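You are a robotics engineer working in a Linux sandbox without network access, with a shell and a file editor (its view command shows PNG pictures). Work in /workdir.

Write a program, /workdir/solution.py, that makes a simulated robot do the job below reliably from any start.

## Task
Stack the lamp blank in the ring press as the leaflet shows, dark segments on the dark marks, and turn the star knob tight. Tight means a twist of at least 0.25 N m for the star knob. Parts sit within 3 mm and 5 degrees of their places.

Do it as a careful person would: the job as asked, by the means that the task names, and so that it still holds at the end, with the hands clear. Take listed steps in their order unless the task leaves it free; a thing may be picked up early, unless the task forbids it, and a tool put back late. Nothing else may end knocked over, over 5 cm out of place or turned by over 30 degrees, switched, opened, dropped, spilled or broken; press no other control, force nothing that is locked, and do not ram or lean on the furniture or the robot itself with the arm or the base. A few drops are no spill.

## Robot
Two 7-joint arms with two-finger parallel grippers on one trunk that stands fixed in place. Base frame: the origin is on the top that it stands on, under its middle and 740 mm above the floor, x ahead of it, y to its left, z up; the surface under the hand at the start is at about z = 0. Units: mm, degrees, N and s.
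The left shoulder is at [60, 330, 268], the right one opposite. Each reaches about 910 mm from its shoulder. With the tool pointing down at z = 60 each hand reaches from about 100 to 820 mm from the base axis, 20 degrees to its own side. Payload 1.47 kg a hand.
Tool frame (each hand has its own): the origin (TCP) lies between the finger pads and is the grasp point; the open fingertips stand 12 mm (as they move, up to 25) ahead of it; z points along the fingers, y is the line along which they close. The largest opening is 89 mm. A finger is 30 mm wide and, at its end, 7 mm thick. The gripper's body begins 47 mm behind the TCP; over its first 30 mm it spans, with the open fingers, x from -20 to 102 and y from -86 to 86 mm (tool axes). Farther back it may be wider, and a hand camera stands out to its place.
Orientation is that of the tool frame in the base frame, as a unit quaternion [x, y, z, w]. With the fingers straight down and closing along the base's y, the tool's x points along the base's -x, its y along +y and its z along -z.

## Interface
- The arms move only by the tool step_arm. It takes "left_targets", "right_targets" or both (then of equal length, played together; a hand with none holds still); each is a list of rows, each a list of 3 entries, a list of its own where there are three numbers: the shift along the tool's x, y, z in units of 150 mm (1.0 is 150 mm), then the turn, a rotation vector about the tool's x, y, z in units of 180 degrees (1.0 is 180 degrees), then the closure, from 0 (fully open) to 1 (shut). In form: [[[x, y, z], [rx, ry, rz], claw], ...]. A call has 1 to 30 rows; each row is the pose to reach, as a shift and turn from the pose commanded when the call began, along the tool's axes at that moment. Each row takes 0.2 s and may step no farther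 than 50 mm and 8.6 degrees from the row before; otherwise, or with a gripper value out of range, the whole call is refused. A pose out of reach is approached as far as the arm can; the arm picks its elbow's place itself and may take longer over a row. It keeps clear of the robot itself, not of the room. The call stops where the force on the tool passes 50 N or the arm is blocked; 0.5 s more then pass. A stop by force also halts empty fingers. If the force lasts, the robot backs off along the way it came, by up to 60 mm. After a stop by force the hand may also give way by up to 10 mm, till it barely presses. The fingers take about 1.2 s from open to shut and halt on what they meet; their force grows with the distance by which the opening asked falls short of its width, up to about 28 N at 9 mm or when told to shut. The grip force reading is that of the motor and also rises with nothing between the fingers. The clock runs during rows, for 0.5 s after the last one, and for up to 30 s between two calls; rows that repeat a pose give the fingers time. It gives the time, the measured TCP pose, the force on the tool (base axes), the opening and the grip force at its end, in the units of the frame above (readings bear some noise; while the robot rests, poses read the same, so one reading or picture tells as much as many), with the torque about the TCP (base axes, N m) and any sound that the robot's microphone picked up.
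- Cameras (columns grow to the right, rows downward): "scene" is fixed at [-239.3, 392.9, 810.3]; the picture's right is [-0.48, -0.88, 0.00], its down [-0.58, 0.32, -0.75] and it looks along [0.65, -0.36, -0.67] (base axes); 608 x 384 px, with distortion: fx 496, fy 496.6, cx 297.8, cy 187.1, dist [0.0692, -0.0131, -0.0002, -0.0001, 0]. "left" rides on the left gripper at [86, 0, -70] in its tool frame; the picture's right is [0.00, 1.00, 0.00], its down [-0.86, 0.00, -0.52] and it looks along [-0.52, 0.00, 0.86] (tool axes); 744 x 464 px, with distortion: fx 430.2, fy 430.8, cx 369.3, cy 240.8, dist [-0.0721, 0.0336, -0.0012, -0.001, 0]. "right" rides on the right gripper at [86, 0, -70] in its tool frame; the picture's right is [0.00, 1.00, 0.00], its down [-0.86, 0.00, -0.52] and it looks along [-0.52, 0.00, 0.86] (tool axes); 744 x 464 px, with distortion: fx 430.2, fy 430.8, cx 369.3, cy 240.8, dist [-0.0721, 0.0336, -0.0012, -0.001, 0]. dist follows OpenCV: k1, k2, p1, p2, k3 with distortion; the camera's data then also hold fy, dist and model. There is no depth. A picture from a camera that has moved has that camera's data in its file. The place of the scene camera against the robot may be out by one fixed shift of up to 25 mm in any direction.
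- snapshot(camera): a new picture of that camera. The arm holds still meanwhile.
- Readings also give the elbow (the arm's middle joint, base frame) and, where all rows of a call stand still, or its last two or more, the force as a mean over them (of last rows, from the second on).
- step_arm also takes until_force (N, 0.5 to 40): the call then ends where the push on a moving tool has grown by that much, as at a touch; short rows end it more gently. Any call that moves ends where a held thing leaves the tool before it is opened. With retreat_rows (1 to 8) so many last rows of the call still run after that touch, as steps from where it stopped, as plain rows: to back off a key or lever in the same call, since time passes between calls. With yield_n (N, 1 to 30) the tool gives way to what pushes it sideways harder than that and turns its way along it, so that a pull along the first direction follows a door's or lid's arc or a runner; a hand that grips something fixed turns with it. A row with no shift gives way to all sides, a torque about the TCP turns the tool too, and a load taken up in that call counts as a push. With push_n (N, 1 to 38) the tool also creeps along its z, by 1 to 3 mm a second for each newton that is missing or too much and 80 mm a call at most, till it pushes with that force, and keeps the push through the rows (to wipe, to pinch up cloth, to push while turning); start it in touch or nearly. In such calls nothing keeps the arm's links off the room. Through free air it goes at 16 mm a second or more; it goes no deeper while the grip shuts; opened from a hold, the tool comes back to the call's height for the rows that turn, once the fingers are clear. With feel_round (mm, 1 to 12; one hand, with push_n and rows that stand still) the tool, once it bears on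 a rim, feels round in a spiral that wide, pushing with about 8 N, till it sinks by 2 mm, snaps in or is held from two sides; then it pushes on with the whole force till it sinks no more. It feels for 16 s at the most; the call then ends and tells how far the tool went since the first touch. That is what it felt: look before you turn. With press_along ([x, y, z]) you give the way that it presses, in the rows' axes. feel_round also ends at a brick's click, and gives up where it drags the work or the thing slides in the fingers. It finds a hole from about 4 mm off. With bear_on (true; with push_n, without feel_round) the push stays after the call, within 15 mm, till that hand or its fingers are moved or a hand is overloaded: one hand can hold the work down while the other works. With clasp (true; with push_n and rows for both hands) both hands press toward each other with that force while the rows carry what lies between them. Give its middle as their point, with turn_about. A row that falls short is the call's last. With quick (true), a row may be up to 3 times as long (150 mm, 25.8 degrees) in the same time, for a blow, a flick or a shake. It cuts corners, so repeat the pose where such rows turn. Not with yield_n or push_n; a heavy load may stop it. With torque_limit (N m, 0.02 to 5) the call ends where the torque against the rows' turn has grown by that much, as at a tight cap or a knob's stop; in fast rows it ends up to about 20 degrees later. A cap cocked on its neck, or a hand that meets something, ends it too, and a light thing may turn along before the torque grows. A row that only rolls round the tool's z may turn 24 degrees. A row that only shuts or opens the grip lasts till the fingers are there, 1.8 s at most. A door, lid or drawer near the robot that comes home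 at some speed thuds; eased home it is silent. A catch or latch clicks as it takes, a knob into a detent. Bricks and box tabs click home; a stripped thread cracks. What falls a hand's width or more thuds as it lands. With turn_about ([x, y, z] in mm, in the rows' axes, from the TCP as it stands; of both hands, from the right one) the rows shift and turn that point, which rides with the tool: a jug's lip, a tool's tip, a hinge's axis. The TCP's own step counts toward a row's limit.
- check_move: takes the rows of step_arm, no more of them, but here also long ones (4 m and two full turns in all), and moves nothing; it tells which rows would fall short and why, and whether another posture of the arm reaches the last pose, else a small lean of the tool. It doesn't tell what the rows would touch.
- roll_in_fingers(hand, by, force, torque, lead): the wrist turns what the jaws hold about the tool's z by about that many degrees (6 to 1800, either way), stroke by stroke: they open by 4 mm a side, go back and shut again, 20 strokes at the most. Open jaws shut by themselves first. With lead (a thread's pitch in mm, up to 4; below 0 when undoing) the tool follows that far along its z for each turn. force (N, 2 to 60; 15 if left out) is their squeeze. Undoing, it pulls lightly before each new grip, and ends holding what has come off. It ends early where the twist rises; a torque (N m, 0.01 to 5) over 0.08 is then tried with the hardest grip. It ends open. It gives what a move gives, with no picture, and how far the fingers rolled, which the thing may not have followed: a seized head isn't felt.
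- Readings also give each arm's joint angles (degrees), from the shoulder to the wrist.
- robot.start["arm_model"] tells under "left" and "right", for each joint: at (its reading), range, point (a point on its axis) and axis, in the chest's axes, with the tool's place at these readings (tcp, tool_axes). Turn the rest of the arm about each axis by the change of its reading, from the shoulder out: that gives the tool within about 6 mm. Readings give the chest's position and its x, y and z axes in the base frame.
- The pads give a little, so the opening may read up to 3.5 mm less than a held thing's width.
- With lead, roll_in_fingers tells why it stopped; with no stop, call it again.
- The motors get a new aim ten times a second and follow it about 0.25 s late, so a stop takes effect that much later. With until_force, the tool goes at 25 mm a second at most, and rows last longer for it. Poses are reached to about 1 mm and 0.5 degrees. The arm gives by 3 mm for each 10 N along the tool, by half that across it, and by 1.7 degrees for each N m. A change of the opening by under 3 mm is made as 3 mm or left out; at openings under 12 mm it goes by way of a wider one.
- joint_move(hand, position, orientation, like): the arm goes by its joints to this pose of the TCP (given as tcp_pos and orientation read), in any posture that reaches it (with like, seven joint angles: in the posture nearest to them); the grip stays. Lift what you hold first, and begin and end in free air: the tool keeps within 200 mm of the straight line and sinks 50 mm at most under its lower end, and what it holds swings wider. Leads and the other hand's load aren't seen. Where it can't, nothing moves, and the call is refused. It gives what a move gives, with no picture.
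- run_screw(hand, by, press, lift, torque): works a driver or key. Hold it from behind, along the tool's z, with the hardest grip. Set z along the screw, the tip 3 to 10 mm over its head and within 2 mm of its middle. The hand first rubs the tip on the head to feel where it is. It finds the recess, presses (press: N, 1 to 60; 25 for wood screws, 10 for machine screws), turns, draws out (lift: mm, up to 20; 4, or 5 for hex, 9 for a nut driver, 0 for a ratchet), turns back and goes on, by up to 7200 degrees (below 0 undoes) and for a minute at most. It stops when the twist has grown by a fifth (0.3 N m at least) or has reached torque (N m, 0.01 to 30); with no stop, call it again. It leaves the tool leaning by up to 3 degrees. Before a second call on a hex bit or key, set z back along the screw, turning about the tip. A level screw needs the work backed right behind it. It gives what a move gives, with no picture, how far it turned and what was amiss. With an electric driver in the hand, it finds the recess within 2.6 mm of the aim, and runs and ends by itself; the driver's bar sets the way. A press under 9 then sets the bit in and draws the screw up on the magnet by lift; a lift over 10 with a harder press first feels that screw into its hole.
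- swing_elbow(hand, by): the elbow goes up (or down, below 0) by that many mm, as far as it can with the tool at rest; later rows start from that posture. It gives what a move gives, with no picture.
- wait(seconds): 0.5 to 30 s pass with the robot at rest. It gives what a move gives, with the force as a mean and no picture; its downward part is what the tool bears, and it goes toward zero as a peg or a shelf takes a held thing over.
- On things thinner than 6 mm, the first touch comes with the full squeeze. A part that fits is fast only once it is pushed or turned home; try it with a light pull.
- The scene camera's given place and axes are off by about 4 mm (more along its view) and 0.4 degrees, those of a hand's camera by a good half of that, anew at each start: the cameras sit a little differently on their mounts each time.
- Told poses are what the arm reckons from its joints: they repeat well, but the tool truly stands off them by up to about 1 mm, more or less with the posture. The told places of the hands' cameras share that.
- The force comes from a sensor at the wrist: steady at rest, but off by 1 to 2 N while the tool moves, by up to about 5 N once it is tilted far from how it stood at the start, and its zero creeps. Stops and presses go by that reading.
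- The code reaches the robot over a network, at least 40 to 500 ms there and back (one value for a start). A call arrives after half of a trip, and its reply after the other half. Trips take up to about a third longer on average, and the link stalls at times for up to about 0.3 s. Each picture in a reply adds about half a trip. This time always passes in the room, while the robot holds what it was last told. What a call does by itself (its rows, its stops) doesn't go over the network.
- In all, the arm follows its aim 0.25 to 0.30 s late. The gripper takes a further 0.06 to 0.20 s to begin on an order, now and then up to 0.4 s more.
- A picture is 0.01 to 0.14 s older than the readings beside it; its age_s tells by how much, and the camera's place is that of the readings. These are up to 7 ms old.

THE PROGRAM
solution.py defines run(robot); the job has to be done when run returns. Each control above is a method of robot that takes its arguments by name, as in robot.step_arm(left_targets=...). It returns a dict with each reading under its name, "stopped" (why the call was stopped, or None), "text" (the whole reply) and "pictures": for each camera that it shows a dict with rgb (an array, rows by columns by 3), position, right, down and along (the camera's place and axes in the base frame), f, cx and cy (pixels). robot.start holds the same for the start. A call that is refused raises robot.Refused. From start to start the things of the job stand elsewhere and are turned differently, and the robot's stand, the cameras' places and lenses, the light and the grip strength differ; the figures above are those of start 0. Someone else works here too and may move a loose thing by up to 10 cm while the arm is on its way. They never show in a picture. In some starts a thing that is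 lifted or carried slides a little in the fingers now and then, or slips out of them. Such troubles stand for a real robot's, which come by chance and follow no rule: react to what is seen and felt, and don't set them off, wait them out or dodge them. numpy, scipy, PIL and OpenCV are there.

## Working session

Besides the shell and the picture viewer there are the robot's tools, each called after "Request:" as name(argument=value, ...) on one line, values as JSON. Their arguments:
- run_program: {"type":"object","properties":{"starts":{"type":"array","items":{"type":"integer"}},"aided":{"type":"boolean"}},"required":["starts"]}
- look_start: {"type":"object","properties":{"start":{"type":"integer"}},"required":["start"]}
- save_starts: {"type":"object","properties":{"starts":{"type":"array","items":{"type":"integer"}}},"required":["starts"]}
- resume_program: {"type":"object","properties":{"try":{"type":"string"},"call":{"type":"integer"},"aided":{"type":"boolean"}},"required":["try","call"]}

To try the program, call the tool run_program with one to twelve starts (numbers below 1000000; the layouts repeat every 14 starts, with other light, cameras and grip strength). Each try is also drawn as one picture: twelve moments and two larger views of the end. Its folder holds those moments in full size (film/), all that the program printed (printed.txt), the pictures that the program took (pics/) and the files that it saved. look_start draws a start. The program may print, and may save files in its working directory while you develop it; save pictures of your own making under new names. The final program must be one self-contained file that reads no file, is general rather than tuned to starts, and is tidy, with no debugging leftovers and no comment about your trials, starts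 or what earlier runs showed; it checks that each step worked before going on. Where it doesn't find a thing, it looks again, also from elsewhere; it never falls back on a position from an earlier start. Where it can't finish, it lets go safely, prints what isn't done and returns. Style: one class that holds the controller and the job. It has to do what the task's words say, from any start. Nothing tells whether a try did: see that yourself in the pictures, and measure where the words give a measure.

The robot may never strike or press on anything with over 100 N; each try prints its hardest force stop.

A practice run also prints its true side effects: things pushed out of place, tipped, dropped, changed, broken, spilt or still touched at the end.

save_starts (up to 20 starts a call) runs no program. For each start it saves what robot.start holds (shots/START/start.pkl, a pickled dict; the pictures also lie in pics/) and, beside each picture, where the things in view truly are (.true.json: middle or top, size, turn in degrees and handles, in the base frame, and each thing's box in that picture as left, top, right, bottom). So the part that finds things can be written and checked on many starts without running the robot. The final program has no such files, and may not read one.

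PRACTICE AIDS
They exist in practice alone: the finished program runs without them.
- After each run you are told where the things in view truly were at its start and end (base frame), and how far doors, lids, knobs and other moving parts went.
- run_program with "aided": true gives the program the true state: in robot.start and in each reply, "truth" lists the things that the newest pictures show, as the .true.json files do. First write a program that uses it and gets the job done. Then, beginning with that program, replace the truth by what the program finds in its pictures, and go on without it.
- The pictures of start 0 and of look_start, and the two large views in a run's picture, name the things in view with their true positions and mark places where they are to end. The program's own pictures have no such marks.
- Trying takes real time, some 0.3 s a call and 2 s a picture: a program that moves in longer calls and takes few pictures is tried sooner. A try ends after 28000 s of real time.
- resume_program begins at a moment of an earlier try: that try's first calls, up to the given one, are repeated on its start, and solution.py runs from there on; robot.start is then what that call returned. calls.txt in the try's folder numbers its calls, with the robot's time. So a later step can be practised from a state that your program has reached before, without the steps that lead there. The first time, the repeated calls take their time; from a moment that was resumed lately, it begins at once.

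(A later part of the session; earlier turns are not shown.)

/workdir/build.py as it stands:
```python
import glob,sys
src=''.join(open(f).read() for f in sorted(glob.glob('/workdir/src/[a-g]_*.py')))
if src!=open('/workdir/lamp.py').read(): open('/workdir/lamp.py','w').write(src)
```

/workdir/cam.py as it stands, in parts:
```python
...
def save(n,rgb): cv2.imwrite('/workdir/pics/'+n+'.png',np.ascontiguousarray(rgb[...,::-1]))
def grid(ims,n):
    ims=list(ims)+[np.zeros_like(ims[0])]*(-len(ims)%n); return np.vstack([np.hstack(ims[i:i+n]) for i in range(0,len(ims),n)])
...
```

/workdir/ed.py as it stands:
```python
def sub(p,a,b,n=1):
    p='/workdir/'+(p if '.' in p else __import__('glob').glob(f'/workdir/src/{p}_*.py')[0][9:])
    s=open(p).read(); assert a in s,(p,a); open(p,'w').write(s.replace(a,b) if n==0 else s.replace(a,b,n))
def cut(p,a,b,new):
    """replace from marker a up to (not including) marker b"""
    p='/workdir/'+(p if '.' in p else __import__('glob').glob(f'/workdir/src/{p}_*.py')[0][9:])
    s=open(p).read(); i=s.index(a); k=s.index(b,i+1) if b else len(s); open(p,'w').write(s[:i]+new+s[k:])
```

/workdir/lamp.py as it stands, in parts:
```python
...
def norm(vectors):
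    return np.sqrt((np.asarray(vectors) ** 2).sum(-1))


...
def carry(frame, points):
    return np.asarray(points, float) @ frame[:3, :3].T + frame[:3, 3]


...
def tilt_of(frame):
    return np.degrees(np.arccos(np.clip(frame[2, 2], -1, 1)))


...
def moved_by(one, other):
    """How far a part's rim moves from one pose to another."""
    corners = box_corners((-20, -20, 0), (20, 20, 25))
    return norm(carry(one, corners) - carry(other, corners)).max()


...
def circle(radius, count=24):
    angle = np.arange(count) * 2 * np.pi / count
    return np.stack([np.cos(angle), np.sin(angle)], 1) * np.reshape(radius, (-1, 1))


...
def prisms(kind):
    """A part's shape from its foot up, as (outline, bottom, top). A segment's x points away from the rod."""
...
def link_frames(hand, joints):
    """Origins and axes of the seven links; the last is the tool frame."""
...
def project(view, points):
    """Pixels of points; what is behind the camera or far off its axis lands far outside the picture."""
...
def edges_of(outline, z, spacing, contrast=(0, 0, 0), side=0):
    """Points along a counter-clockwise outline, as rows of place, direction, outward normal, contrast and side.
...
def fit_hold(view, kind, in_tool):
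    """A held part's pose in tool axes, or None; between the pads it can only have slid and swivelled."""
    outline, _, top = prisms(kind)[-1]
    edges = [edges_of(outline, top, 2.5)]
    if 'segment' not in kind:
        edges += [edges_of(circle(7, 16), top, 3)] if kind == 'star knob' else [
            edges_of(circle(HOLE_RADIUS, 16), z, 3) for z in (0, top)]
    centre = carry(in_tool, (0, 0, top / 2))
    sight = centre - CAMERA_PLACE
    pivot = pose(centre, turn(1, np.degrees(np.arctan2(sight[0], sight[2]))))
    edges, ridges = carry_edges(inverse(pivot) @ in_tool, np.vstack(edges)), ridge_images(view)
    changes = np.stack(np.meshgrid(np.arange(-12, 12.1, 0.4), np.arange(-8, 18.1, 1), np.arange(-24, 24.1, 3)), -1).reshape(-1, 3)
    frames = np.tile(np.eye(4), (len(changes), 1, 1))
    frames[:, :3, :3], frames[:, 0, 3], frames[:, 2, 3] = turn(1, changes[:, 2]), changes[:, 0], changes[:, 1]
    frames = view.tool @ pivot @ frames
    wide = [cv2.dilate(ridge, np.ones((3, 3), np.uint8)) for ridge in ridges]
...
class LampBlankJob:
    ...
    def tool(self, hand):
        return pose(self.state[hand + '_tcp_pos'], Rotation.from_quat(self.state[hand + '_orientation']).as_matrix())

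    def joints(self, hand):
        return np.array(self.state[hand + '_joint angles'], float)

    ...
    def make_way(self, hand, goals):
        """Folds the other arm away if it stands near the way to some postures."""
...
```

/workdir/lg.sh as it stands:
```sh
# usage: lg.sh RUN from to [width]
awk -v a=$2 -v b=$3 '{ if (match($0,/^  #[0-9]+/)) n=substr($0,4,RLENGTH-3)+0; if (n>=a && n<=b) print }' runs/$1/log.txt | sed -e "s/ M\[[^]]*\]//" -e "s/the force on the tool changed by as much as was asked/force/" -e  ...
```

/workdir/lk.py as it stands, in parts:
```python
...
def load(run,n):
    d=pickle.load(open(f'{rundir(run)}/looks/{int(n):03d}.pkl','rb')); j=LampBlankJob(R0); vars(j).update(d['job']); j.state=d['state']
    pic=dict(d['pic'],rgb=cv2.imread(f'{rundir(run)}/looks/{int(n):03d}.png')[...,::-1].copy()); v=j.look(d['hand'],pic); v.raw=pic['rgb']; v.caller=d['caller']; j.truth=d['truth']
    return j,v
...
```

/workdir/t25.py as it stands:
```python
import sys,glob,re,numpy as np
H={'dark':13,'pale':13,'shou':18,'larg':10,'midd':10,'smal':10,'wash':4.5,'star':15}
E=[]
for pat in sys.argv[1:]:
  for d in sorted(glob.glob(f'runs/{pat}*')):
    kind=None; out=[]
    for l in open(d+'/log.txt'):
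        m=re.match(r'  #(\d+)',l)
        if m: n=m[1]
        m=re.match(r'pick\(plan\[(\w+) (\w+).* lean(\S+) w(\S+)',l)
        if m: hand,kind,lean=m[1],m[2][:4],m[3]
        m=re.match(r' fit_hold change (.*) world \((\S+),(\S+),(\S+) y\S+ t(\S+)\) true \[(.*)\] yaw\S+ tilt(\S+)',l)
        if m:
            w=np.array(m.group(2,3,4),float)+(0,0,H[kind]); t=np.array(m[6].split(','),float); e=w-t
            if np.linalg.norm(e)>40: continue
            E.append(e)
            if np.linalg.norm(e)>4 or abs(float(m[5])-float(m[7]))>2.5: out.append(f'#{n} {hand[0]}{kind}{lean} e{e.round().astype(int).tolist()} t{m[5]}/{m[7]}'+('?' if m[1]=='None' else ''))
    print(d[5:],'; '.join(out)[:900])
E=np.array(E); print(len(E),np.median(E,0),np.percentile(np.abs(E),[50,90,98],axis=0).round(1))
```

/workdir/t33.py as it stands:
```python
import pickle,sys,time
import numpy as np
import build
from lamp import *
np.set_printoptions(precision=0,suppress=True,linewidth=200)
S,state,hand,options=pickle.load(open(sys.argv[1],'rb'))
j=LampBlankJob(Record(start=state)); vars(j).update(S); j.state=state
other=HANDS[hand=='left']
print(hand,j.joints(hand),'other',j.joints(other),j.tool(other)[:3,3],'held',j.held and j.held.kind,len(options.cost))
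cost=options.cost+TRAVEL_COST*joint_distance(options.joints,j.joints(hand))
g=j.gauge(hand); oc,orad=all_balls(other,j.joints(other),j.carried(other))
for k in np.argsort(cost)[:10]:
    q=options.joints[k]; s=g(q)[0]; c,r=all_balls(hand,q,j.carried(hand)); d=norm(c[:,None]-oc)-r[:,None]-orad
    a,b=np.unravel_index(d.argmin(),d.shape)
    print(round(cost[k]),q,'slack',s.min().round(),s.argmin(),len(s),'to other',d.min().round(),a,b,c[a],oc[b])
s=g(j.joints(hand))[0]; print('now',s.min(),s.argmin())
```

```bash
cd /workdir && python3 t25.py 045 039 038; python3 t33.py runs/045_start113/travel41.pkl; python3 t33.py runs/045_start112/travel377.pkl; cat lk.py; python3 lk.py 045_start122 390 394 413 435
```

```text
045_start112 #457 lstar0 e[0, -4, -2] t0.5/1; #459 lstar0 e[0, -4, -2] t0.1/0
045_start113 
045_start114 #306 rshou41 e[-1, -1, -4] t0.4/0
045_start115 #417 lstar0 e[0, 3, -3] t1.0/1; #419 lstar0 e[0, 4, -4] t0.1/0; #424 lstar0 e[3, 3, -4] t0.9/0
045_start116 
045_start117 #143 rpale36 e[1, 0, -2] t2.8/0; #399 lstar0 e[0, 0, 0] t0.0/3
045_start118 #422 lstar0 e[0, 0, 0] t0.0/3
045_start119 
045_start120 #284 lpale55 e[-1, -1, 0] t8.0/3; #286 lpale55 e[-1, 1, 0] t3.4/8; #291 lpale55 e[0, 0, 0] t3.9/9
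045_start121 #111 ldark38 e[-12, -3, 8] t71.9/107; #116 ldark38 e[1, 0, 0] t0.2/176; #129 ldark36 e[0, 1, 0] t0.2/180; #136 ldark36 e[0, 2, -3] t5.5/180; #138 ldark36 e[0, 1, -3] t0.2/174; #460 lstar63 e[-1, 0, 1] t0.2/4
045_start122 #394 lstar0 e[-5, 2, -4] t1.0/0; #396 lstar0 e[-5, 2, -3] t0.2/1; #401 lstar0 e[-4, 3, -4] t0.2/1; #413 lstar0 e[-3, 3, -2] t0.7/0; #418 lstar0 e[-3, 1, -2] t0.1/0; #423 lstar0 e[0, 3, -3] t0.1/0; #440 lstar0 e[-5, 2, -4] t0.8/0; #442 lstar0 e[-6, 1, -4] t0.4/1; #447 lstar0 e[-1, 5, -4] t0.3/1
045_start123 
039_start76 
039_start77 #24 ldark36 e[-2, 2, -2] t4.6/1; #28 ldark36 e[-1, 0, -2] t0.0/5
039_start83 #83 ldark45 e[0, 0, 2] t0.0/3
039_start87 #114 ldark36 e[-2, 0, -3] t4.6/0; #116 ldark36 e[-1, 0, -2] t0.1/4
039_start95 
039_start99 
038_start17 #50 ldark36 e[-1, 0, -4] t2.0/1
038_start80 
038_start82 
038_start85 #461 rstar0 e[1, -1, 0] t2.9/0; #469 rstar0 e[0, 0, 0] t0.3/3
038_start86 
038_start92 #326 lpale55 e[0, 4, -3] t7.3/1
771 [ 0.   0.  -0.1] [[0.4 0.4 0.3]
 [1.1 1.1 1. ]
 [1.8 2.2 3.3]]
left [  93.   14.  -25.  124. -116.  -19.  104.] other [-130.   23.   18.   84.    1.   93. -121.] [-125. -798.  248.] held None 15
94 [ 55.  67.  28.  44.  11.  74. -96.] slack -27.0 1046 1048 to other 1.0 39 5 [ 198. -375.  221.] [ 123. -382.  268.]
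95 [  63.   65.    8.   43.   30.   76. -102.] slack -27.0 1046 1048 to other 1.0 39 5 [ 198. -375.  221.] [ 123. -382.  268.]
97 [ 50.  72.  46.  44.  -7.  73. -90.] slack -27.0 1046 1048 to other 1.0 39 5 [ 198. -375.  221.] [ 123. -382.  268.]
300 [ 45.  78.  64.  43. -26.  76. -84.] slack -27.0 1046 1048 to other 1.0 39 5 [ 198. -375.  221.] [ 123. -382.  268.]
305 [  74.   67.  -22.   41.   56.   84. -108.] slack -27.0 1046 1048 to other 1.0 39 5 [ 198. -375.  221.] [ 123. -382.  268.]
312 [ 44.  86.  87.  41. -50.  82. -78.] slack -27.0 1046 1048 to other 1.0 39 5 [ 198. -375.  221.] [ 123. -382.  268.]
339 [  86.   86.  -92.   41.  124.  108. -108.] slack -27.0 1046 1048 to other 1.0 39 5 [ 198. -375.  221.] [ 123. -382.  268.]
382 [  85.   96. -117.   43.  150.  115. -102.] slack -27.0 1046 1048 to other 1.0 39 5 [ 198. -375.  221.] [ 123. -382.  268.]
399 [ -94.  -92.   74.   42.  139.  112. -105.] slack -27.0 1046 1048 to other 1.0 39 5 [ 198. -375.  221.] [ 123. -382.  268.]
418 [  53.  104.  147.   40. -109.  103.  -75.] slack -27.0 1046 1048 to other 1.0 39 5 [ 198. -375.  221.] [ 123. -382.  268.]
now -6.2034863164416905 895
left [ 94.  19.  -5. 121. -47.  58. 132.] other [102. -14. -41.  94.  -2.  81. 102.] [319.  63. 459.] held small ring 360
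12 [ 77.   9. -26. 113. -38.  73. 117.] slack -71.0 1215 1239 to other -43.0 21 29 [326.  35. 501.] [302.  20. 524.]
15 [ 69.  19. -20.  98. -29.  87. 126.] slack -92.0 1214 1239 to other -64.0 20 29 [313.  25. 508.] [302.  20. 524.]
16 [ 89.  23. -45.  99. -21.  83. 120.] slack -90.0 1214 1239 to other -62.0 20 29 [297.  15. 503.] [302.  20. 524.]
20 [110.  15. -62. 114. -30.  68. 111.] slack -76.0 1215 1239 to other -48.0 21 29 [313.  33. 497.] [302.  20. 524.]
21 [ 64.  29. -20.  82. -19.  99. 135.] slack -100.0 1213 1239 to other -72.0 19 29 [302.  22. 508.] [302.  20. 524.]
21 [100.  29. -60.  99. -13.  81. 114.] slack -92.0 1214 1239 to other -64.0 20 30 [283.   5. 496.] [279.   7. 495.]
21 [ 77.  33. -39.  83. -11.  97. 129.] slack -92.0 1213 1239 to other -64.0 19 30 [285.   6. 501.] [279.   7. 495.]
25 [ 86.  38. -54.  83.  -4.  96. 123.] slack -81.0 1213 1239 to other -53.0 19 30 [271. -10. 490.] [279.   7. 495.]
25 [ 39.  19.  14.  97. -37.  91. 132.] slack -77.0 1214 1239 to other -49.0 20 29 [331.  34. 510.] [302.  20. 524.]
25 [ 47.  28.   3.  82. -27. 103. 141.] slack -87.0 1213 1239 to other -59.0 19 29 [320.  39. 511.] [302.  20. 524.]
now 4.8890851954412256 893
import pickle,glob,sys,os,numpy as np,cv2
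import build
from lamp import *
from cam import save,grid
np.set_printoptions(precision=2,suppress=True,linewidth=180)
class R0:
    start={}
def rundir(r): return r if '/' in str(r) else glob.glob(f'/workdir/runs/{r}*')[0]
def load(run,n):
    d=pickle.load(open(f'{rundir(run)}/looks/{int(n):03d}.pkl','rb')); j=LampBlankJob(R0); vars(j).update(d['job']); j.state=d['state']
    pic=dict(d['pic'],rgb=cv2.imread(f'{rundir(run)}/looks/{int(n):03d}.png')[...,::-1].copy()); v=j.look(d['hand'],pic); v.raw=pic['rgb']; v.caller=d['caller']; j.truth=d['truth']
    return j,v
def dots(im,v,frame,edges,col):
    for u in project(v,carry(frame,edges[:,:3])): cv2.circle(im,tuple(np.round(u*4).astype(int)),4,col,-1,cv2.LINE_AA,2)
def overlay(j,v,gain=1.0):
    im=np.clip(v.raw*gain,0,255).astype(np.uint8)
    cv2.drawContours(im,cv2.findContours(v.clear,cv2.RETR_LIST,cv2.CHAIN_APPROX_NONE)[0],-1,(0,255,0),1)
    if j.press is not None: dots(im,v,j.press,press_edges(),(0,255,255))
    for p in j.loose+j.stack: dots(im,v,p.frame,part_edges(p.kind),(255,0,255))
    if j.held: dots(im,v,j.tool(j.held.hand)@j.held.frame,part_edges(j.held.kind),(255,255,0))
    return im
if __name__=='__main__':
    ims=[]
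    for n in sys.argv[2:]:
        run,n=n.split(':') if ':' in n else (sys.argv[1],n)
        j,v=load(run,n); im=overlay(j,v); cv2.putText(im,f'{n} {v.caller}',(5,20),0,.6,(255,255,0),2); ims.append(im)
    save('a',grid(ims,2) if len(ims)>1 else ims[0])
```

View /workdir/pics/a.png

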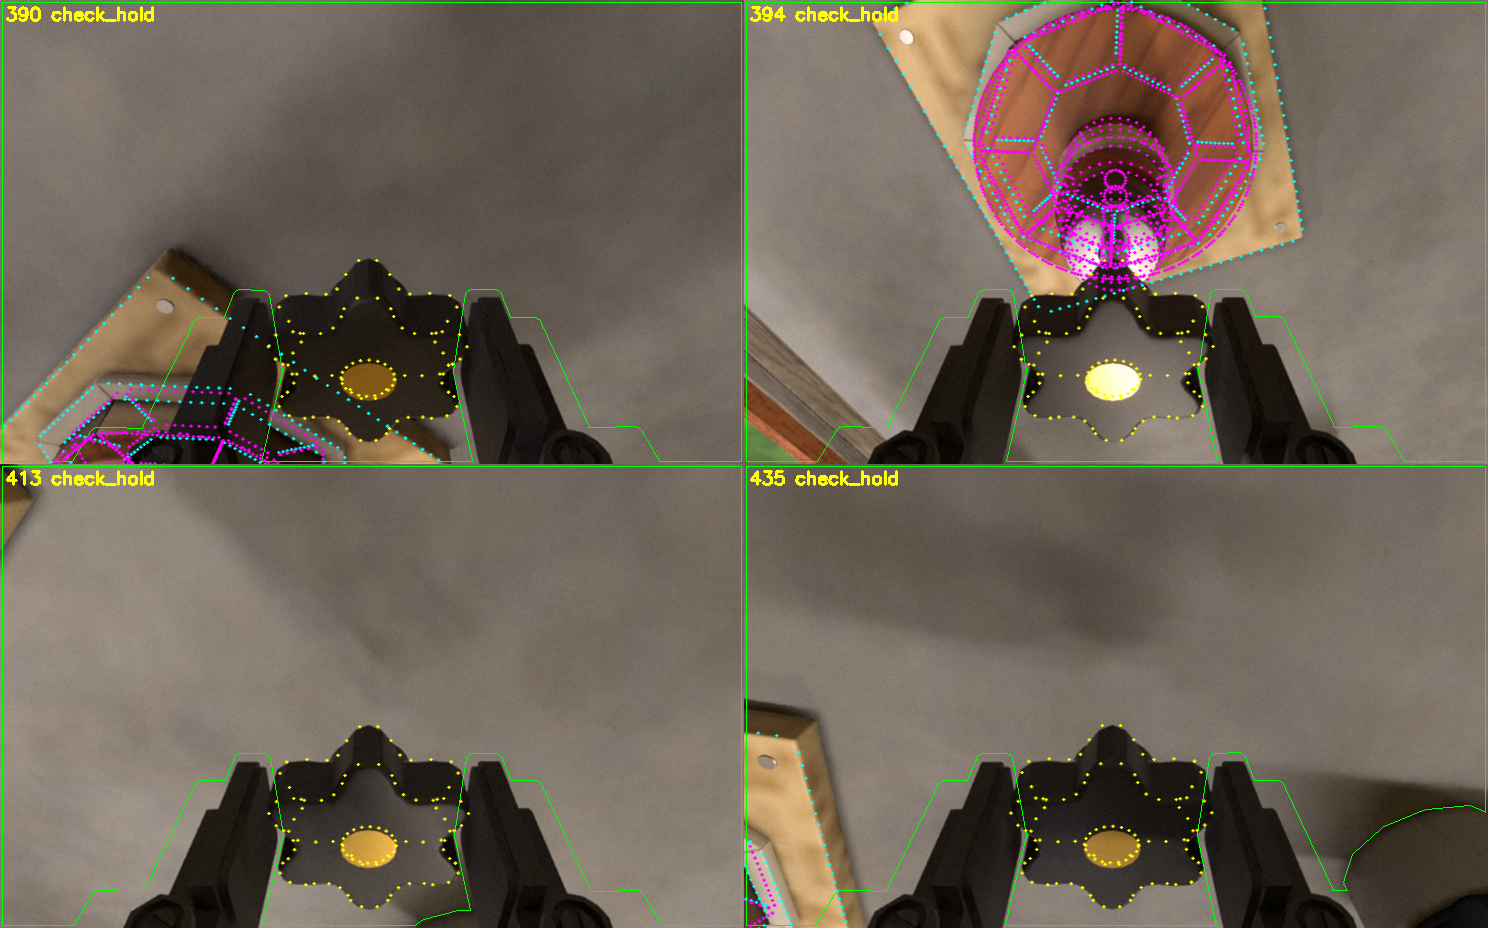

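```bash
cd /workdir && cat > t44.py <<'E'
from lk import *
ims=[]
for a in sys.argv[1:]:
    run,n=a.split(':'); j,v=load(run,n); h=j.held; W=v.tool@h.first
    for z in (30,15):
        g=np.stack(np.meshgrid(np.arange(-36,36,.125),np.arange(-36,36,.125)),-1); P=carry(W,np.dstack([g,np.full(g.shape[:2],z)]))
        uv=project(v,P).astype(np.float32); im=cv2.remap(v.raw,uv[...,0],uv[...,1],cv2.INTER_CUBIC); im=np.clip(255*(im/160.)**0.6,0,255).astype(np.uint8)
        o=prisms('star knob')[1][0]; cv2.polylines(im,[np.int32((o+36)*8)],True,(255,255,0),1); cv2.circle(im,(288,288),56,(0,255,255),1)
        ims.append(im)
save('a',grid(ims[::2]+ims[1::2],len(ims)//2))
E
python3 t44.py 045_start122:413 045_start122:394 045_start115:417
```

```text
(no output)
```

View /workdir/pics/a.png

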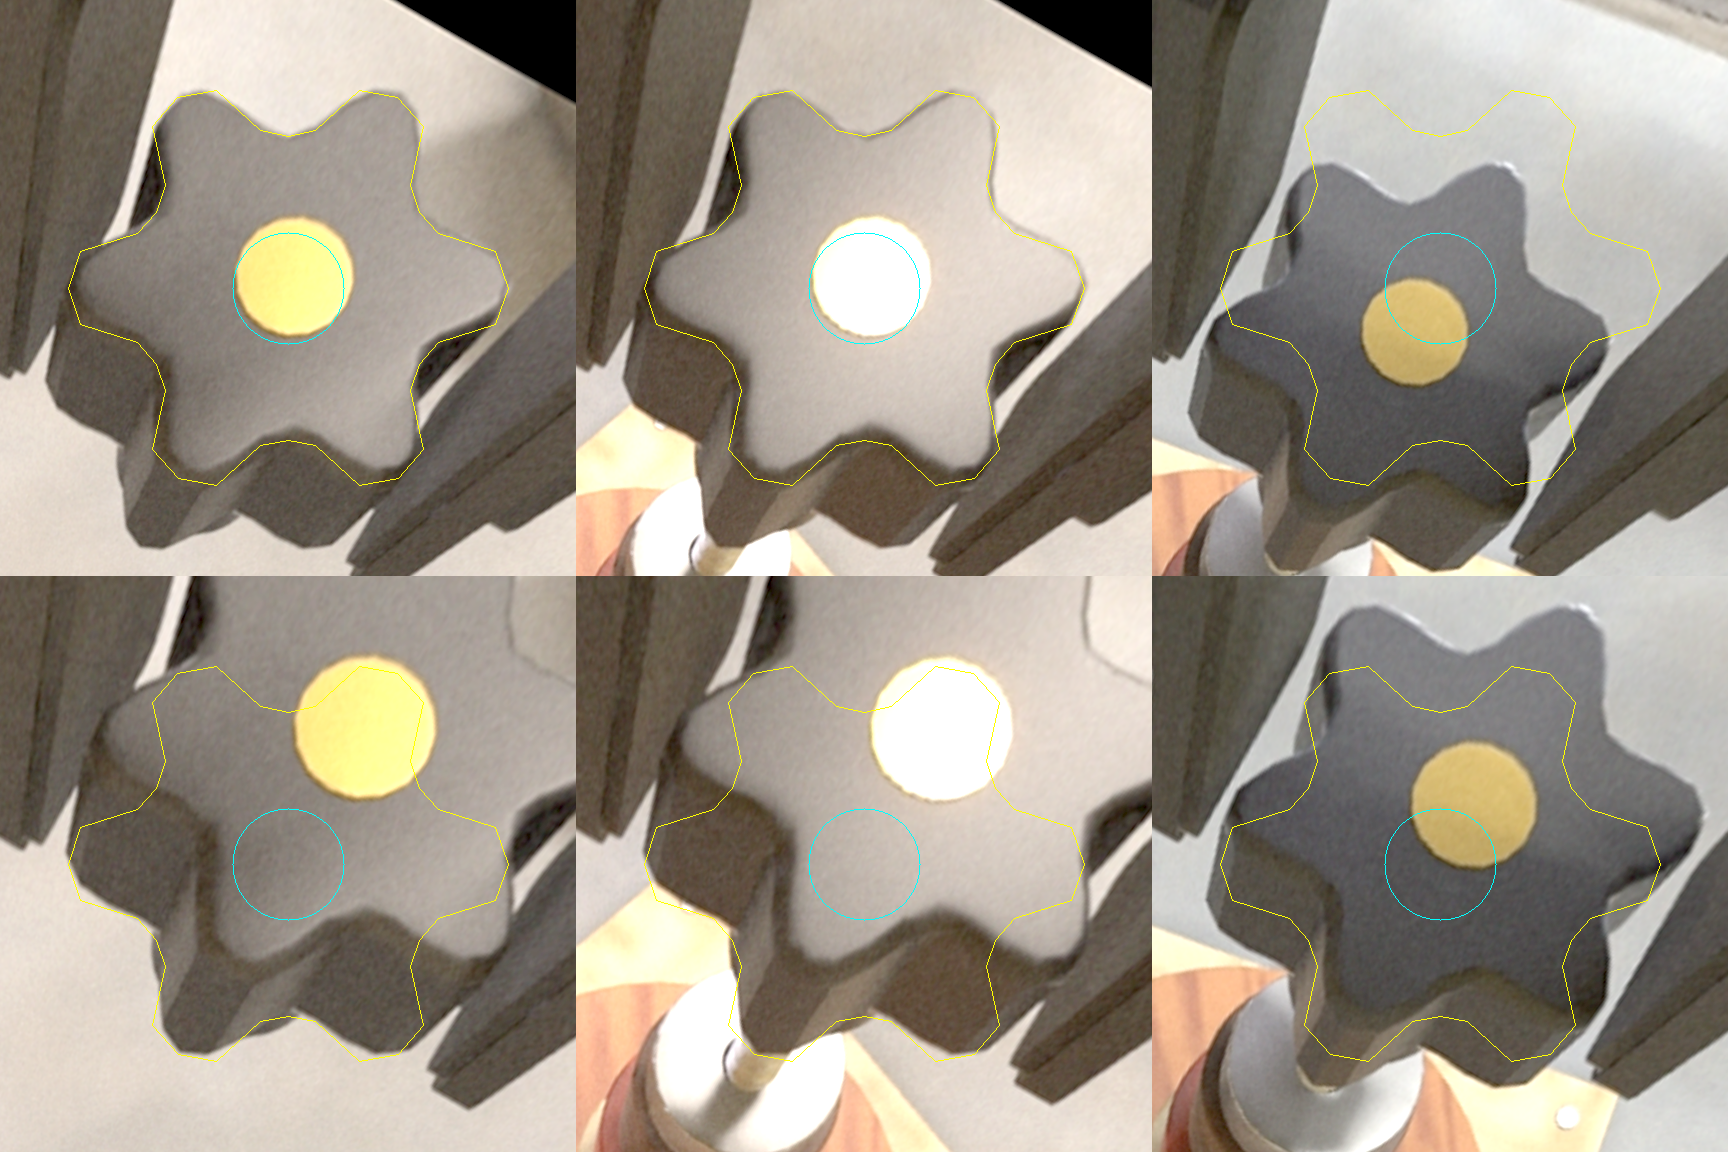

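```bash
cd /workdir && cat > t45.py <<'E'
"""knob holds refitted offline against the truth"""
from lk import *
import sys
if not os.path.exists('/tmp/knobs.pkl'):
    L=[]
    for run in ('037','038','039','040','043','045'):
      for d in sorted(glob.glob(f'/workdir/runs/{run}*')):
        for f in sorted(glob.glob(d+'/looks/*.pkl')):
            D=pickle.load(open(f,'rb')); h=D['job'].get('held')
            if D['caller']=='check_hold' and h.kind=='star knob' and tilt_of(h.rest)<1 and D['truth']: L.append((d,int(os.path.basename(f)[:3])))
    pickle.dump(L,open('/tmp/knobs.pkl','wb'))
L=pickle.load(open('/tmp/knobs.pkl','rb')); E=[]; out=[]
for d,n in L:
    j,v=load(d,n); h=j.held
    if tilt_of(h.first)<175: continue
    F=fit_hold(v,h.kind,h.first); T=j.truth['things'] if isinstance(j.truth,dict) else j.truth; t=[t for t in T if 'knob' in t['name']]
    if not t: continue
    t=t[0]
    if F is None: out.append(f'{d[-12:]}:{n} None'); continue
    W=v.tool@F; e=carry(W,(0,0,15))-t['centre']; E.append(np.r_[e@v.tool[:3,:3],tilt_of(W)-t['tilt']])
    if norm(e)>2.5 or abs(E[-1][3])>2: out.append(f"{d[-12:]}:{n} e{E[-1].round(1)} moved{moved_by(F,h.first):.1f} true tilt{t['tilt']}")
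E=np.array(E); print('\n'.join(out)); print(len(E),np.median(E,0),np.percentile(abs(E),[50,90,100],axis=0))
E
time python3 t45.py; grep -n "KNOB_" src/*.py | cut -c1-170
```

```text
s/037_start3:428 e[-2.4 -1.5  0.1  0. ] moved0.4 true tilt0
/038_start85:461 e[0.3 1.2 0.5 2.9] moved2.2 true tilt0
/038_start85:469 e[-0.4  0.4 -0.5 -2.6] moved1.9 true tilt3
/039_start77:386 e[-5.5  0.6  3.6 -0. ] moved7.3 true tilt1
045_start112:452 e[-2.8  0.2 -0.1  0.2] moved0.7 true tilt0
045_start112:457 e[-3.8  0.6  1.9 -0.5] moved4.7 true tilt1
045_start112:459 e[-4.   0.8  1.7  0.2] moved4.7 true tilt0
045_start115:417 e[-3.4 -0.   2.9  0. ] moved10.9 true tilt1
045_start115:419 e[-2.9 -0.2  3.   0.1] moved10.0 true tilt0
045_start115:424 e[-5.4 -1.3  4.8  0.4] moved14.0 true tilt0
045_start118:422 e[-2.9  0.4  2.2 -1. ] moved7.7 true tilt3
045_start122:394 e[-5.2 -0.1  3.5  1. ] moved7.1 true tilt0
045_start122:396 e[-5.4  0.2  3.5 -0.8] moved7.2 true tilt1
045_start122:401 e[-3.2 -0.1  2.2  0.4] moved3.9 true tilt1
045_start122:413 e[-3.6 -0.2  2.4  0.7] moved5.4 true tilt0
045_start122:418 e[-0.1  0.3 -0.1  2.1] moved1.4 true tilt0
045_start122:440 e[-2.6 -0.5  2.5  0.2] moved4.1 true tilt0
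94 [-0.12  0.07  0.03  0.16] [[0.55 0.28 0.32 0.32]
 [2.91 0.83 2.1  1.43]
 [5.48 1.46 4.82 2.88]]
src/a_geo.py:35:KNOB_TIP, KNOB_VALLEY, KNOB_HUB, KNOB_NECK = 27.5, 19.0, 11.0, 15.0
src/a_geo.py:179:        lobes = np.tile([KNOB_TIP, KNOB_TIP - 1.2, KNOB_VALLEY + 1, KNOB_VALLEY, KNOB_VALLEY + 1, KNOB_TIP - 1.2], 6)
src/a_geo.py:180:        return [(circle(KNOB_HUB), 0, KNOB_NECK), (circle(lobes, 36), KNOB_NECK, size.height)]
real	1m42.511s
user	1m31.697s
sys	0m8.847s
```

```bash
cd /workdir && cat > /tmp/e2.py <<'E'
from ed import *
sub('a','''        lobes = np.tile([KNOB_TIP, KNOB_TIP - 1.2, KNOB_VALLEY + 1, KNOB_VALLEY, KNOB_VALLEY + 1, KNOB_TIP - 1.2], 6)
        return [(circle(KNOB_HUB), 0, KNOB_NECK), (circle(lobes, 36), KNOB_NECK, size.height)]''','''        return [(circle(KNOB_HUB), 0, KNOB_NECK), (circle(np.tile(KNOB_LOBE, 6), 36), KNOB_NECK, size.height)]''')
sub('a','KNOB_TIP, KNOB_VALLEY, KNOB_HUB, KNOB_NECK = 27.5, 19.0, 11.0, 15.0','KNOB_LOBE, KNOB_HUB, KNOB_NECK = (27.5, 25.7, 20.8, 18.7, 20.8, 25.7), 11.0, 15.0')
sub('d','''    edges = [edges_of(outline, top, 2.5)]
    if 'segment' not in kind:
        edges += [edges_of(circle(7, 16), top, 3)] if kind == 'star knob' else [
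            edges_of(circle(HOLE_RADIUS, 16), z, 3) for z in (0, top)]
''','''    if kind == 'star knob':  # Its top is chamfered, and its brass nut stands out a little.
        edges = [edges_of(0.965 * outline, top, 2.5), edges_of(circle(7.2, 16), top + 0.8, 2)]
    else:
        edges = [edges_of(outline, top, 2.5)]
        edges += [edges_of(circle(HOLE_RADIUS, 16), z, 3) for z in (0, top) if 'segment' not in kind]
''')
E
PYTHONPATH=.:$PYTHONPATH python3 /tmp/e2.py && python3 t45.py
```

```text
s/037_start3:428 e[-2.3 -1.5  0.2  0. ] moved0.3 true tilt0
045_start112:452 e[-2.7  0.3 -0.   0.2] moved0.8 true tilt0
045_start115:419 e[ 4.4 -0.3 -3.4  1. ] moved6.1 true tilt0
045_start115:424 e[-2.1 -1.5  1.5  0.8] moved10.2 true tilt0
94 [-0.09  0.02 -0.2   0.12] [[0.42 0.28 0.33 0.26]
 [0.97 0.8  0.84 0.82]
 [4.43 1.49 3.4  1.  ]]
```

```bash
cd /workdir && bash lg.sh 045_start112 355 371 120 | grep -v "^  upd\|fit_hold"; bash lg.sh 045_start112 380 400 120 | grep -v "^  upd\|fit_hold"; cat > t46.py <<'E'
exec(open('t33.py').read().split("for k in np")[0])
import lamp
goals=options.joints[np.argsort(cost)[:1]]
_fp=lamp.find_path
def fp(g,a,b,*r):
    t=time.time(); p=_fp(g,a,b,*r); print('  path',b[0],link_frames(other,b[0])[0][6],'start slack',g(a).min().round(),g(a).argmin(),'goal',g(b).min().round(),None if p is None else len(p),f'{time.time()-t:.1f}s'); return p
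lamp.find_path=fp; j.follow=lambda *a: True
for _ in range(3): j.make_way(hand,goals); print()
lamp.steadiness=lambda h,q: np.full((len(q),1),100.)
for _ in range(3): j.make_way(hand,goals); print()
E
python3 t46.py runs/045_start112/travel377.pkl
```

```text
  #355 t598 step_ r 1  p[454.7  58.  198.3] F[-0.3 -0.7  0.3] op49.6 g23.5  
  #356 t600 step_ r 13 {uf3} p[455.2  58.1 190.3] F[-1.1 -0.8 -0.1] op49.6 g23.5 STOP stopped in row 8: force 
  #357 t621 step_ r 5 {'push_n': 8, 'feel_round': 4} p[454.   58.5 127.7] F[ 2.4 -6.3  8. ] op48.8 g22.3  the right tool
 find_rod[(460.5,54.9,100.0 y-120.1) 5] -> True [74s]
  #358 t621 step_ r 1 {uf4.0} p[454.   58.5 127.7] F[ 1.9 -6.9  9.9] op48.8 g21.7  
 touch_down[right (454.0,58.5,130.6 y-31.4 t138.9)] -> -2.93 [5s]
 thread_on[(460.5,54.9,100.0 y-120.1)] -> True [80s]
  #359 t623 step_ r 1  p[454.   58.4 127.7] F[-0.7 -0.8  0.5] op62.2 g0.0  
  #360 t625 step_ r 7  p[450.1  61.7 207.2] F[-0.5 -0.8  0.4] op62.2 g0.1  
  #361 t626 step_ r 2  p[455.1  58.1 236.6] F[-0.5 -0.8  0.6] op61.4 g0.1  
 leave_seated[(460.5,54.9,100.0 y-120.1) 211.00 (455.3,57.9,236.6 y-30.2 t138.9)] -> None [6s]
 put_in -> None [94s]
=== state 361 stack 11 loose 3 unseen 283
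 plan -> plan[left small ring(199.5,-124.5,0.0 y0.0) lean41 w42.0 play18 c63 spotNone]
pick(plan[left small ring(199.5,-124.5,0.0 y0.0) lean41 w42.0 play18 c63 spotNone]) real791
  #362 t629 step_ l 1  p[-174.1  199.5  485.5] F[0.1 0.1 0.1] op59.6 g0.0  
  #363 t636 joint r  dq3 p[392.8  77.9 329.6] F[-0.9 -0.5  0.2] op61.4 g0.1  
  #364 t637 joint r  dq5 p[319.4  63.8 459.8] F[-0.5 -0.9  0.2] op61.4 g0.1  
  #365 t640 joint l  dq2 p[-58.4  93.4 490. ] F[0.2 0.3 0.3] op59.6 g0.1  
  #366 t642 joint l  dq2 p[ 66.6  49.9 518.8] F[0.1 0.2 0.6] op59.6 g0.1  
  #367 t643 joint l  dq2 p[ 73.1  19.6 575.7] F[0.1 0.1 0.3] op59.6 g0.1  
  #368 t646 joint l  dq4 p[105.  -50.9 430. ] F[ 0.1 -0.2  0.4] op59.6 g0.0  
  #369 t648 joint l  dq5 p[117.9 -67.  288.2] F[ 0.5 -0.3  0.3] op59.6 g0.1  
  #370 t650 joint l  dq5 p[ 160.3 -109.8  200.3] F[ 0.3 -0.5  0.3] op59.6 g0.0  
  #371 t652 joint l  dq1 p[ 194.  -125.9   92.4] F[ 0.  -0.5  0.1] op59.6 g0.0  
  #380 t696 step_ l 13 {uf8.0} p[206.8 -34.7  42. ] F[ 0.5 -0.9 -0.5] op42.2 g23.5  
  #381 t699 step_ l 23 {uf4.0} p[206.6 -34.9  30.8] F[ 0.5 -0.5  0.2] op42.2 g23.9 STOP stopped in row 12: force 
 touch_down[left (206.6,-34.4,30.9 y49.7 t139.1)] -> -0.11 [7s]
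  #382 t700 step_ l 1  p[206.7 -35.   30.7] F[ 0.4 -0.6 -0.3] op54.0 g0.0  
  #383 t702 step_ l 6  p[206.6 -34.5  93.3] F[ 0.5 -0.7 -0.5] op54.0 g0.1  
=== state 383 stack 11 loose 3 unseen 283
 plan -> plan[right small ring(211.0,-30.1,0.0 y-40.4) lean41 w42.0 play18 c48 spotNone] [3s]
pick(plan[right small ring(211.0,-30.1,0.0 y-40.4) lean41 w42.0 play18 c48 spotNone]) real904
  #384 t706 step_ r 1  p[319.4  63.4 458.9] F[-0.8 -0.1  0.1] op58.8 g0.2  
  #385 t708 joint l  dq2 p[120.2 -93.8 294.2] F[ 0.4  0.  -0.2] op54.0 g0.1  
  #386 t710 joint l  dq6 p[ 47.6 -17.3 520.7] F[ 0.5  0.2 -0.1] op54.0 g0.0  
  #387 t711 joint l  dq2 p[-28.  153.3 428. ] F[ 0.3 -0.3 -0.3] op54.0 g0.0  
  #388 t712 joint l  dq3 p[-38.2 324.6 416.2] F[ 0.6 -0.7 -0.8] op54.0 g0.1  
  #389 t714 joint l  dq3 p[-178.9  157.1  520.1] F[ 0.4 -0.2  0.1] op54.0 g0.2  
  #390 t715 joint r  dq10 p[249.4  74.2 249.3] F[ 0.1 -0.3  0.3] op58.8 g0.0  
  #391 t717 joint r  dq3 p[208.7 -24.4  92.6] F[-0.6 -0.3  0.5] op58.8 g0.0  
  #392 look right by pick
  #393 t718 step_ r 1  p[209.1 -22.6  71.2] F[-0.5 -0.6  0.5] op58.8 g0.1  
  #394 t721 step_ r 11 {uf6} p[208.7 -22.6  30.9] F[-0.7 -0.6  0.5] op58.8 g0.0  
  #395 t723 step_ r 1  p[208.6 -22.4  31.1] F[-0.6 -0.5  0.7] op42.2 g23.8  
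  #396 t724 step_ r 6  p[208.3 -22.4  92.7] F[-0.6 -0.8  0. ] op42.2 g23.5  
  #397 look right by check_hold
 pick -> True [17s]
put_in() real921
  #398 t727 joint r  dq2 p[284.8  22.9 101.1] F[-0.6 -0.5  0.2] op42.2 g23.8  
  #399 t728 joint r  dq2 p[369.8  49.3 175.8] F[-0.3 -0.5  0. ] op42.2 g23.0  
  #400 t729 joint r  dq1 p[454.6  58.  237.4] F[-1.1 -0.4  0.2] op42.2 g23.3  
 carry_to[None] -> [(460.5,54.9,205.5 y-120.1) (460.5,54.9,180.5 y-120.1) (460.5,54.9,120.0 y-120.1)] [5s]
left [ 94.  19.  -5. 121. -47.  58. 132.] other [102. -14. -41.  94.  -2.  81. 102.] [319.  63. 459.] held small ring 360
  path [111. -15.  33. 127.   0.  59. 102.] [-289.  -66.  258.] start slack 28.0 429 goal 18.0 None 2.1s
  path [110. -18.  28. 127.   0.  55. 102.] [-269.  -24.  291.] start slack 28.0 429 goal 7.0 None 1.9s
  path [125.  -8.  28. 130.   0.  43. 102.] [-369. -113.  223.] start slack 28.0 429 goal 22.0 None 2.2s
  path [111.  -5.  45. 125.   0.  78. 102.] [-266. -180.  195.] start slack 28.0 429 goal 32.0 None 1.9s

  path [118. -14.  24. 110.   0.  97. 102.] [-212. -117.  341.] start slack 28.0 429 goal 20.0 None 1.8s
  path [117.  -7.  31.  75.   0. 133. 102.] [-195. -189.  504.] start slack 28.0 429 goal 10.0 None 1.9s
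  path [112.  -6.  37.  72.   0. 130. 102.] [-215. -180.  508.] start slack 28.0 429 goal 9.0 None 1.7s
  path [123. -18.  31. 105.   0. 106. 102.] [-235. -202.  390.] start slack 28.0 429 goal 7.0 None 1.7s

  path [118.  -7.  48. 100.   0.  97. 102.] [-330. -245.  354.] start slack 28.0 429 goal 30.0 None 1.8s
  path [123. -12.  23.  81.   0. 119. 102.] [-220. -159.  500.] start slack 28.0 429 goal 5.0 None 1.9s
  path [106. -12.  46. 116.   0.  58. 102.] [-376. -100.  314.] start slack 28.0 429 goal 25.0 None 2.2s
  path [139.  -1.  12. 103.   0. 101. 102.] [-263. -148.  305.] start slack 28.0 429 goal 14.0 None 2.1s

  path [127.   0.  18.  92.   0. 100. 102.] [-281.  -85.  370.] start slack 28.0 429 goal 25.0 None 2.1s
  path [101. -16.  38. 134.   0.  50. 102.] [-255.  -34.  222.] start slack 28.0 429 goal 10.0 None 2.1s
  path [111.   1.  41. 114.   0.  89. 102.] [-263. -153.  229.] start slack 28.0 429 goal 46.0 None 2.1s
  path [136.  -2.   3. 119.   0.  68. 102.] [-268.  -42.  223.] start slack 28.0 429 goal 12.0 None 2.1s

  path [121.  -9.  24. 104.   0.  99. 102.] [-246. -117.  350.] start slack 28.0 429 goal 26.0 None 1.9s
  path [120. -11.  41.  86.   0. 123. 102.] [-243. -246.  457.] start slack 28.0 429 goal 23.0 None 2.1s
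  path [126. -16.  26.  88.   0. 119. 102.] [-218. -204.  477.] start slack 28.0 429 goal 10.0 None 1.8s
  path [101.  -3.  47.  98.   0.  87. 102.] [-329.  -90.  360.] start slack 28.0 429 goal 48.0 None 2.0s

  path [106.  -9.  34. 110.   0.  83. 102.] [-255.  -59.  316.] start slack 28.0 429 goal 23.0 None 2.1s
  path [121.  -6.  50. 105.   0. 103. 102.] [-285. -275.  318.] start slack 28.0 429 goal 29.0 None 1.9s
  path [131. -10.  38. 117.   0.  92. 102.] [-277. -263.  270.] start slack 28.0 429 goal 14.0 None 1.9s
  path [134.   3.  12. 105.   0.  84. 102.] [-304.  -81.  272.] start slack 28.0 429 goal 18.0 None 1.8s
```

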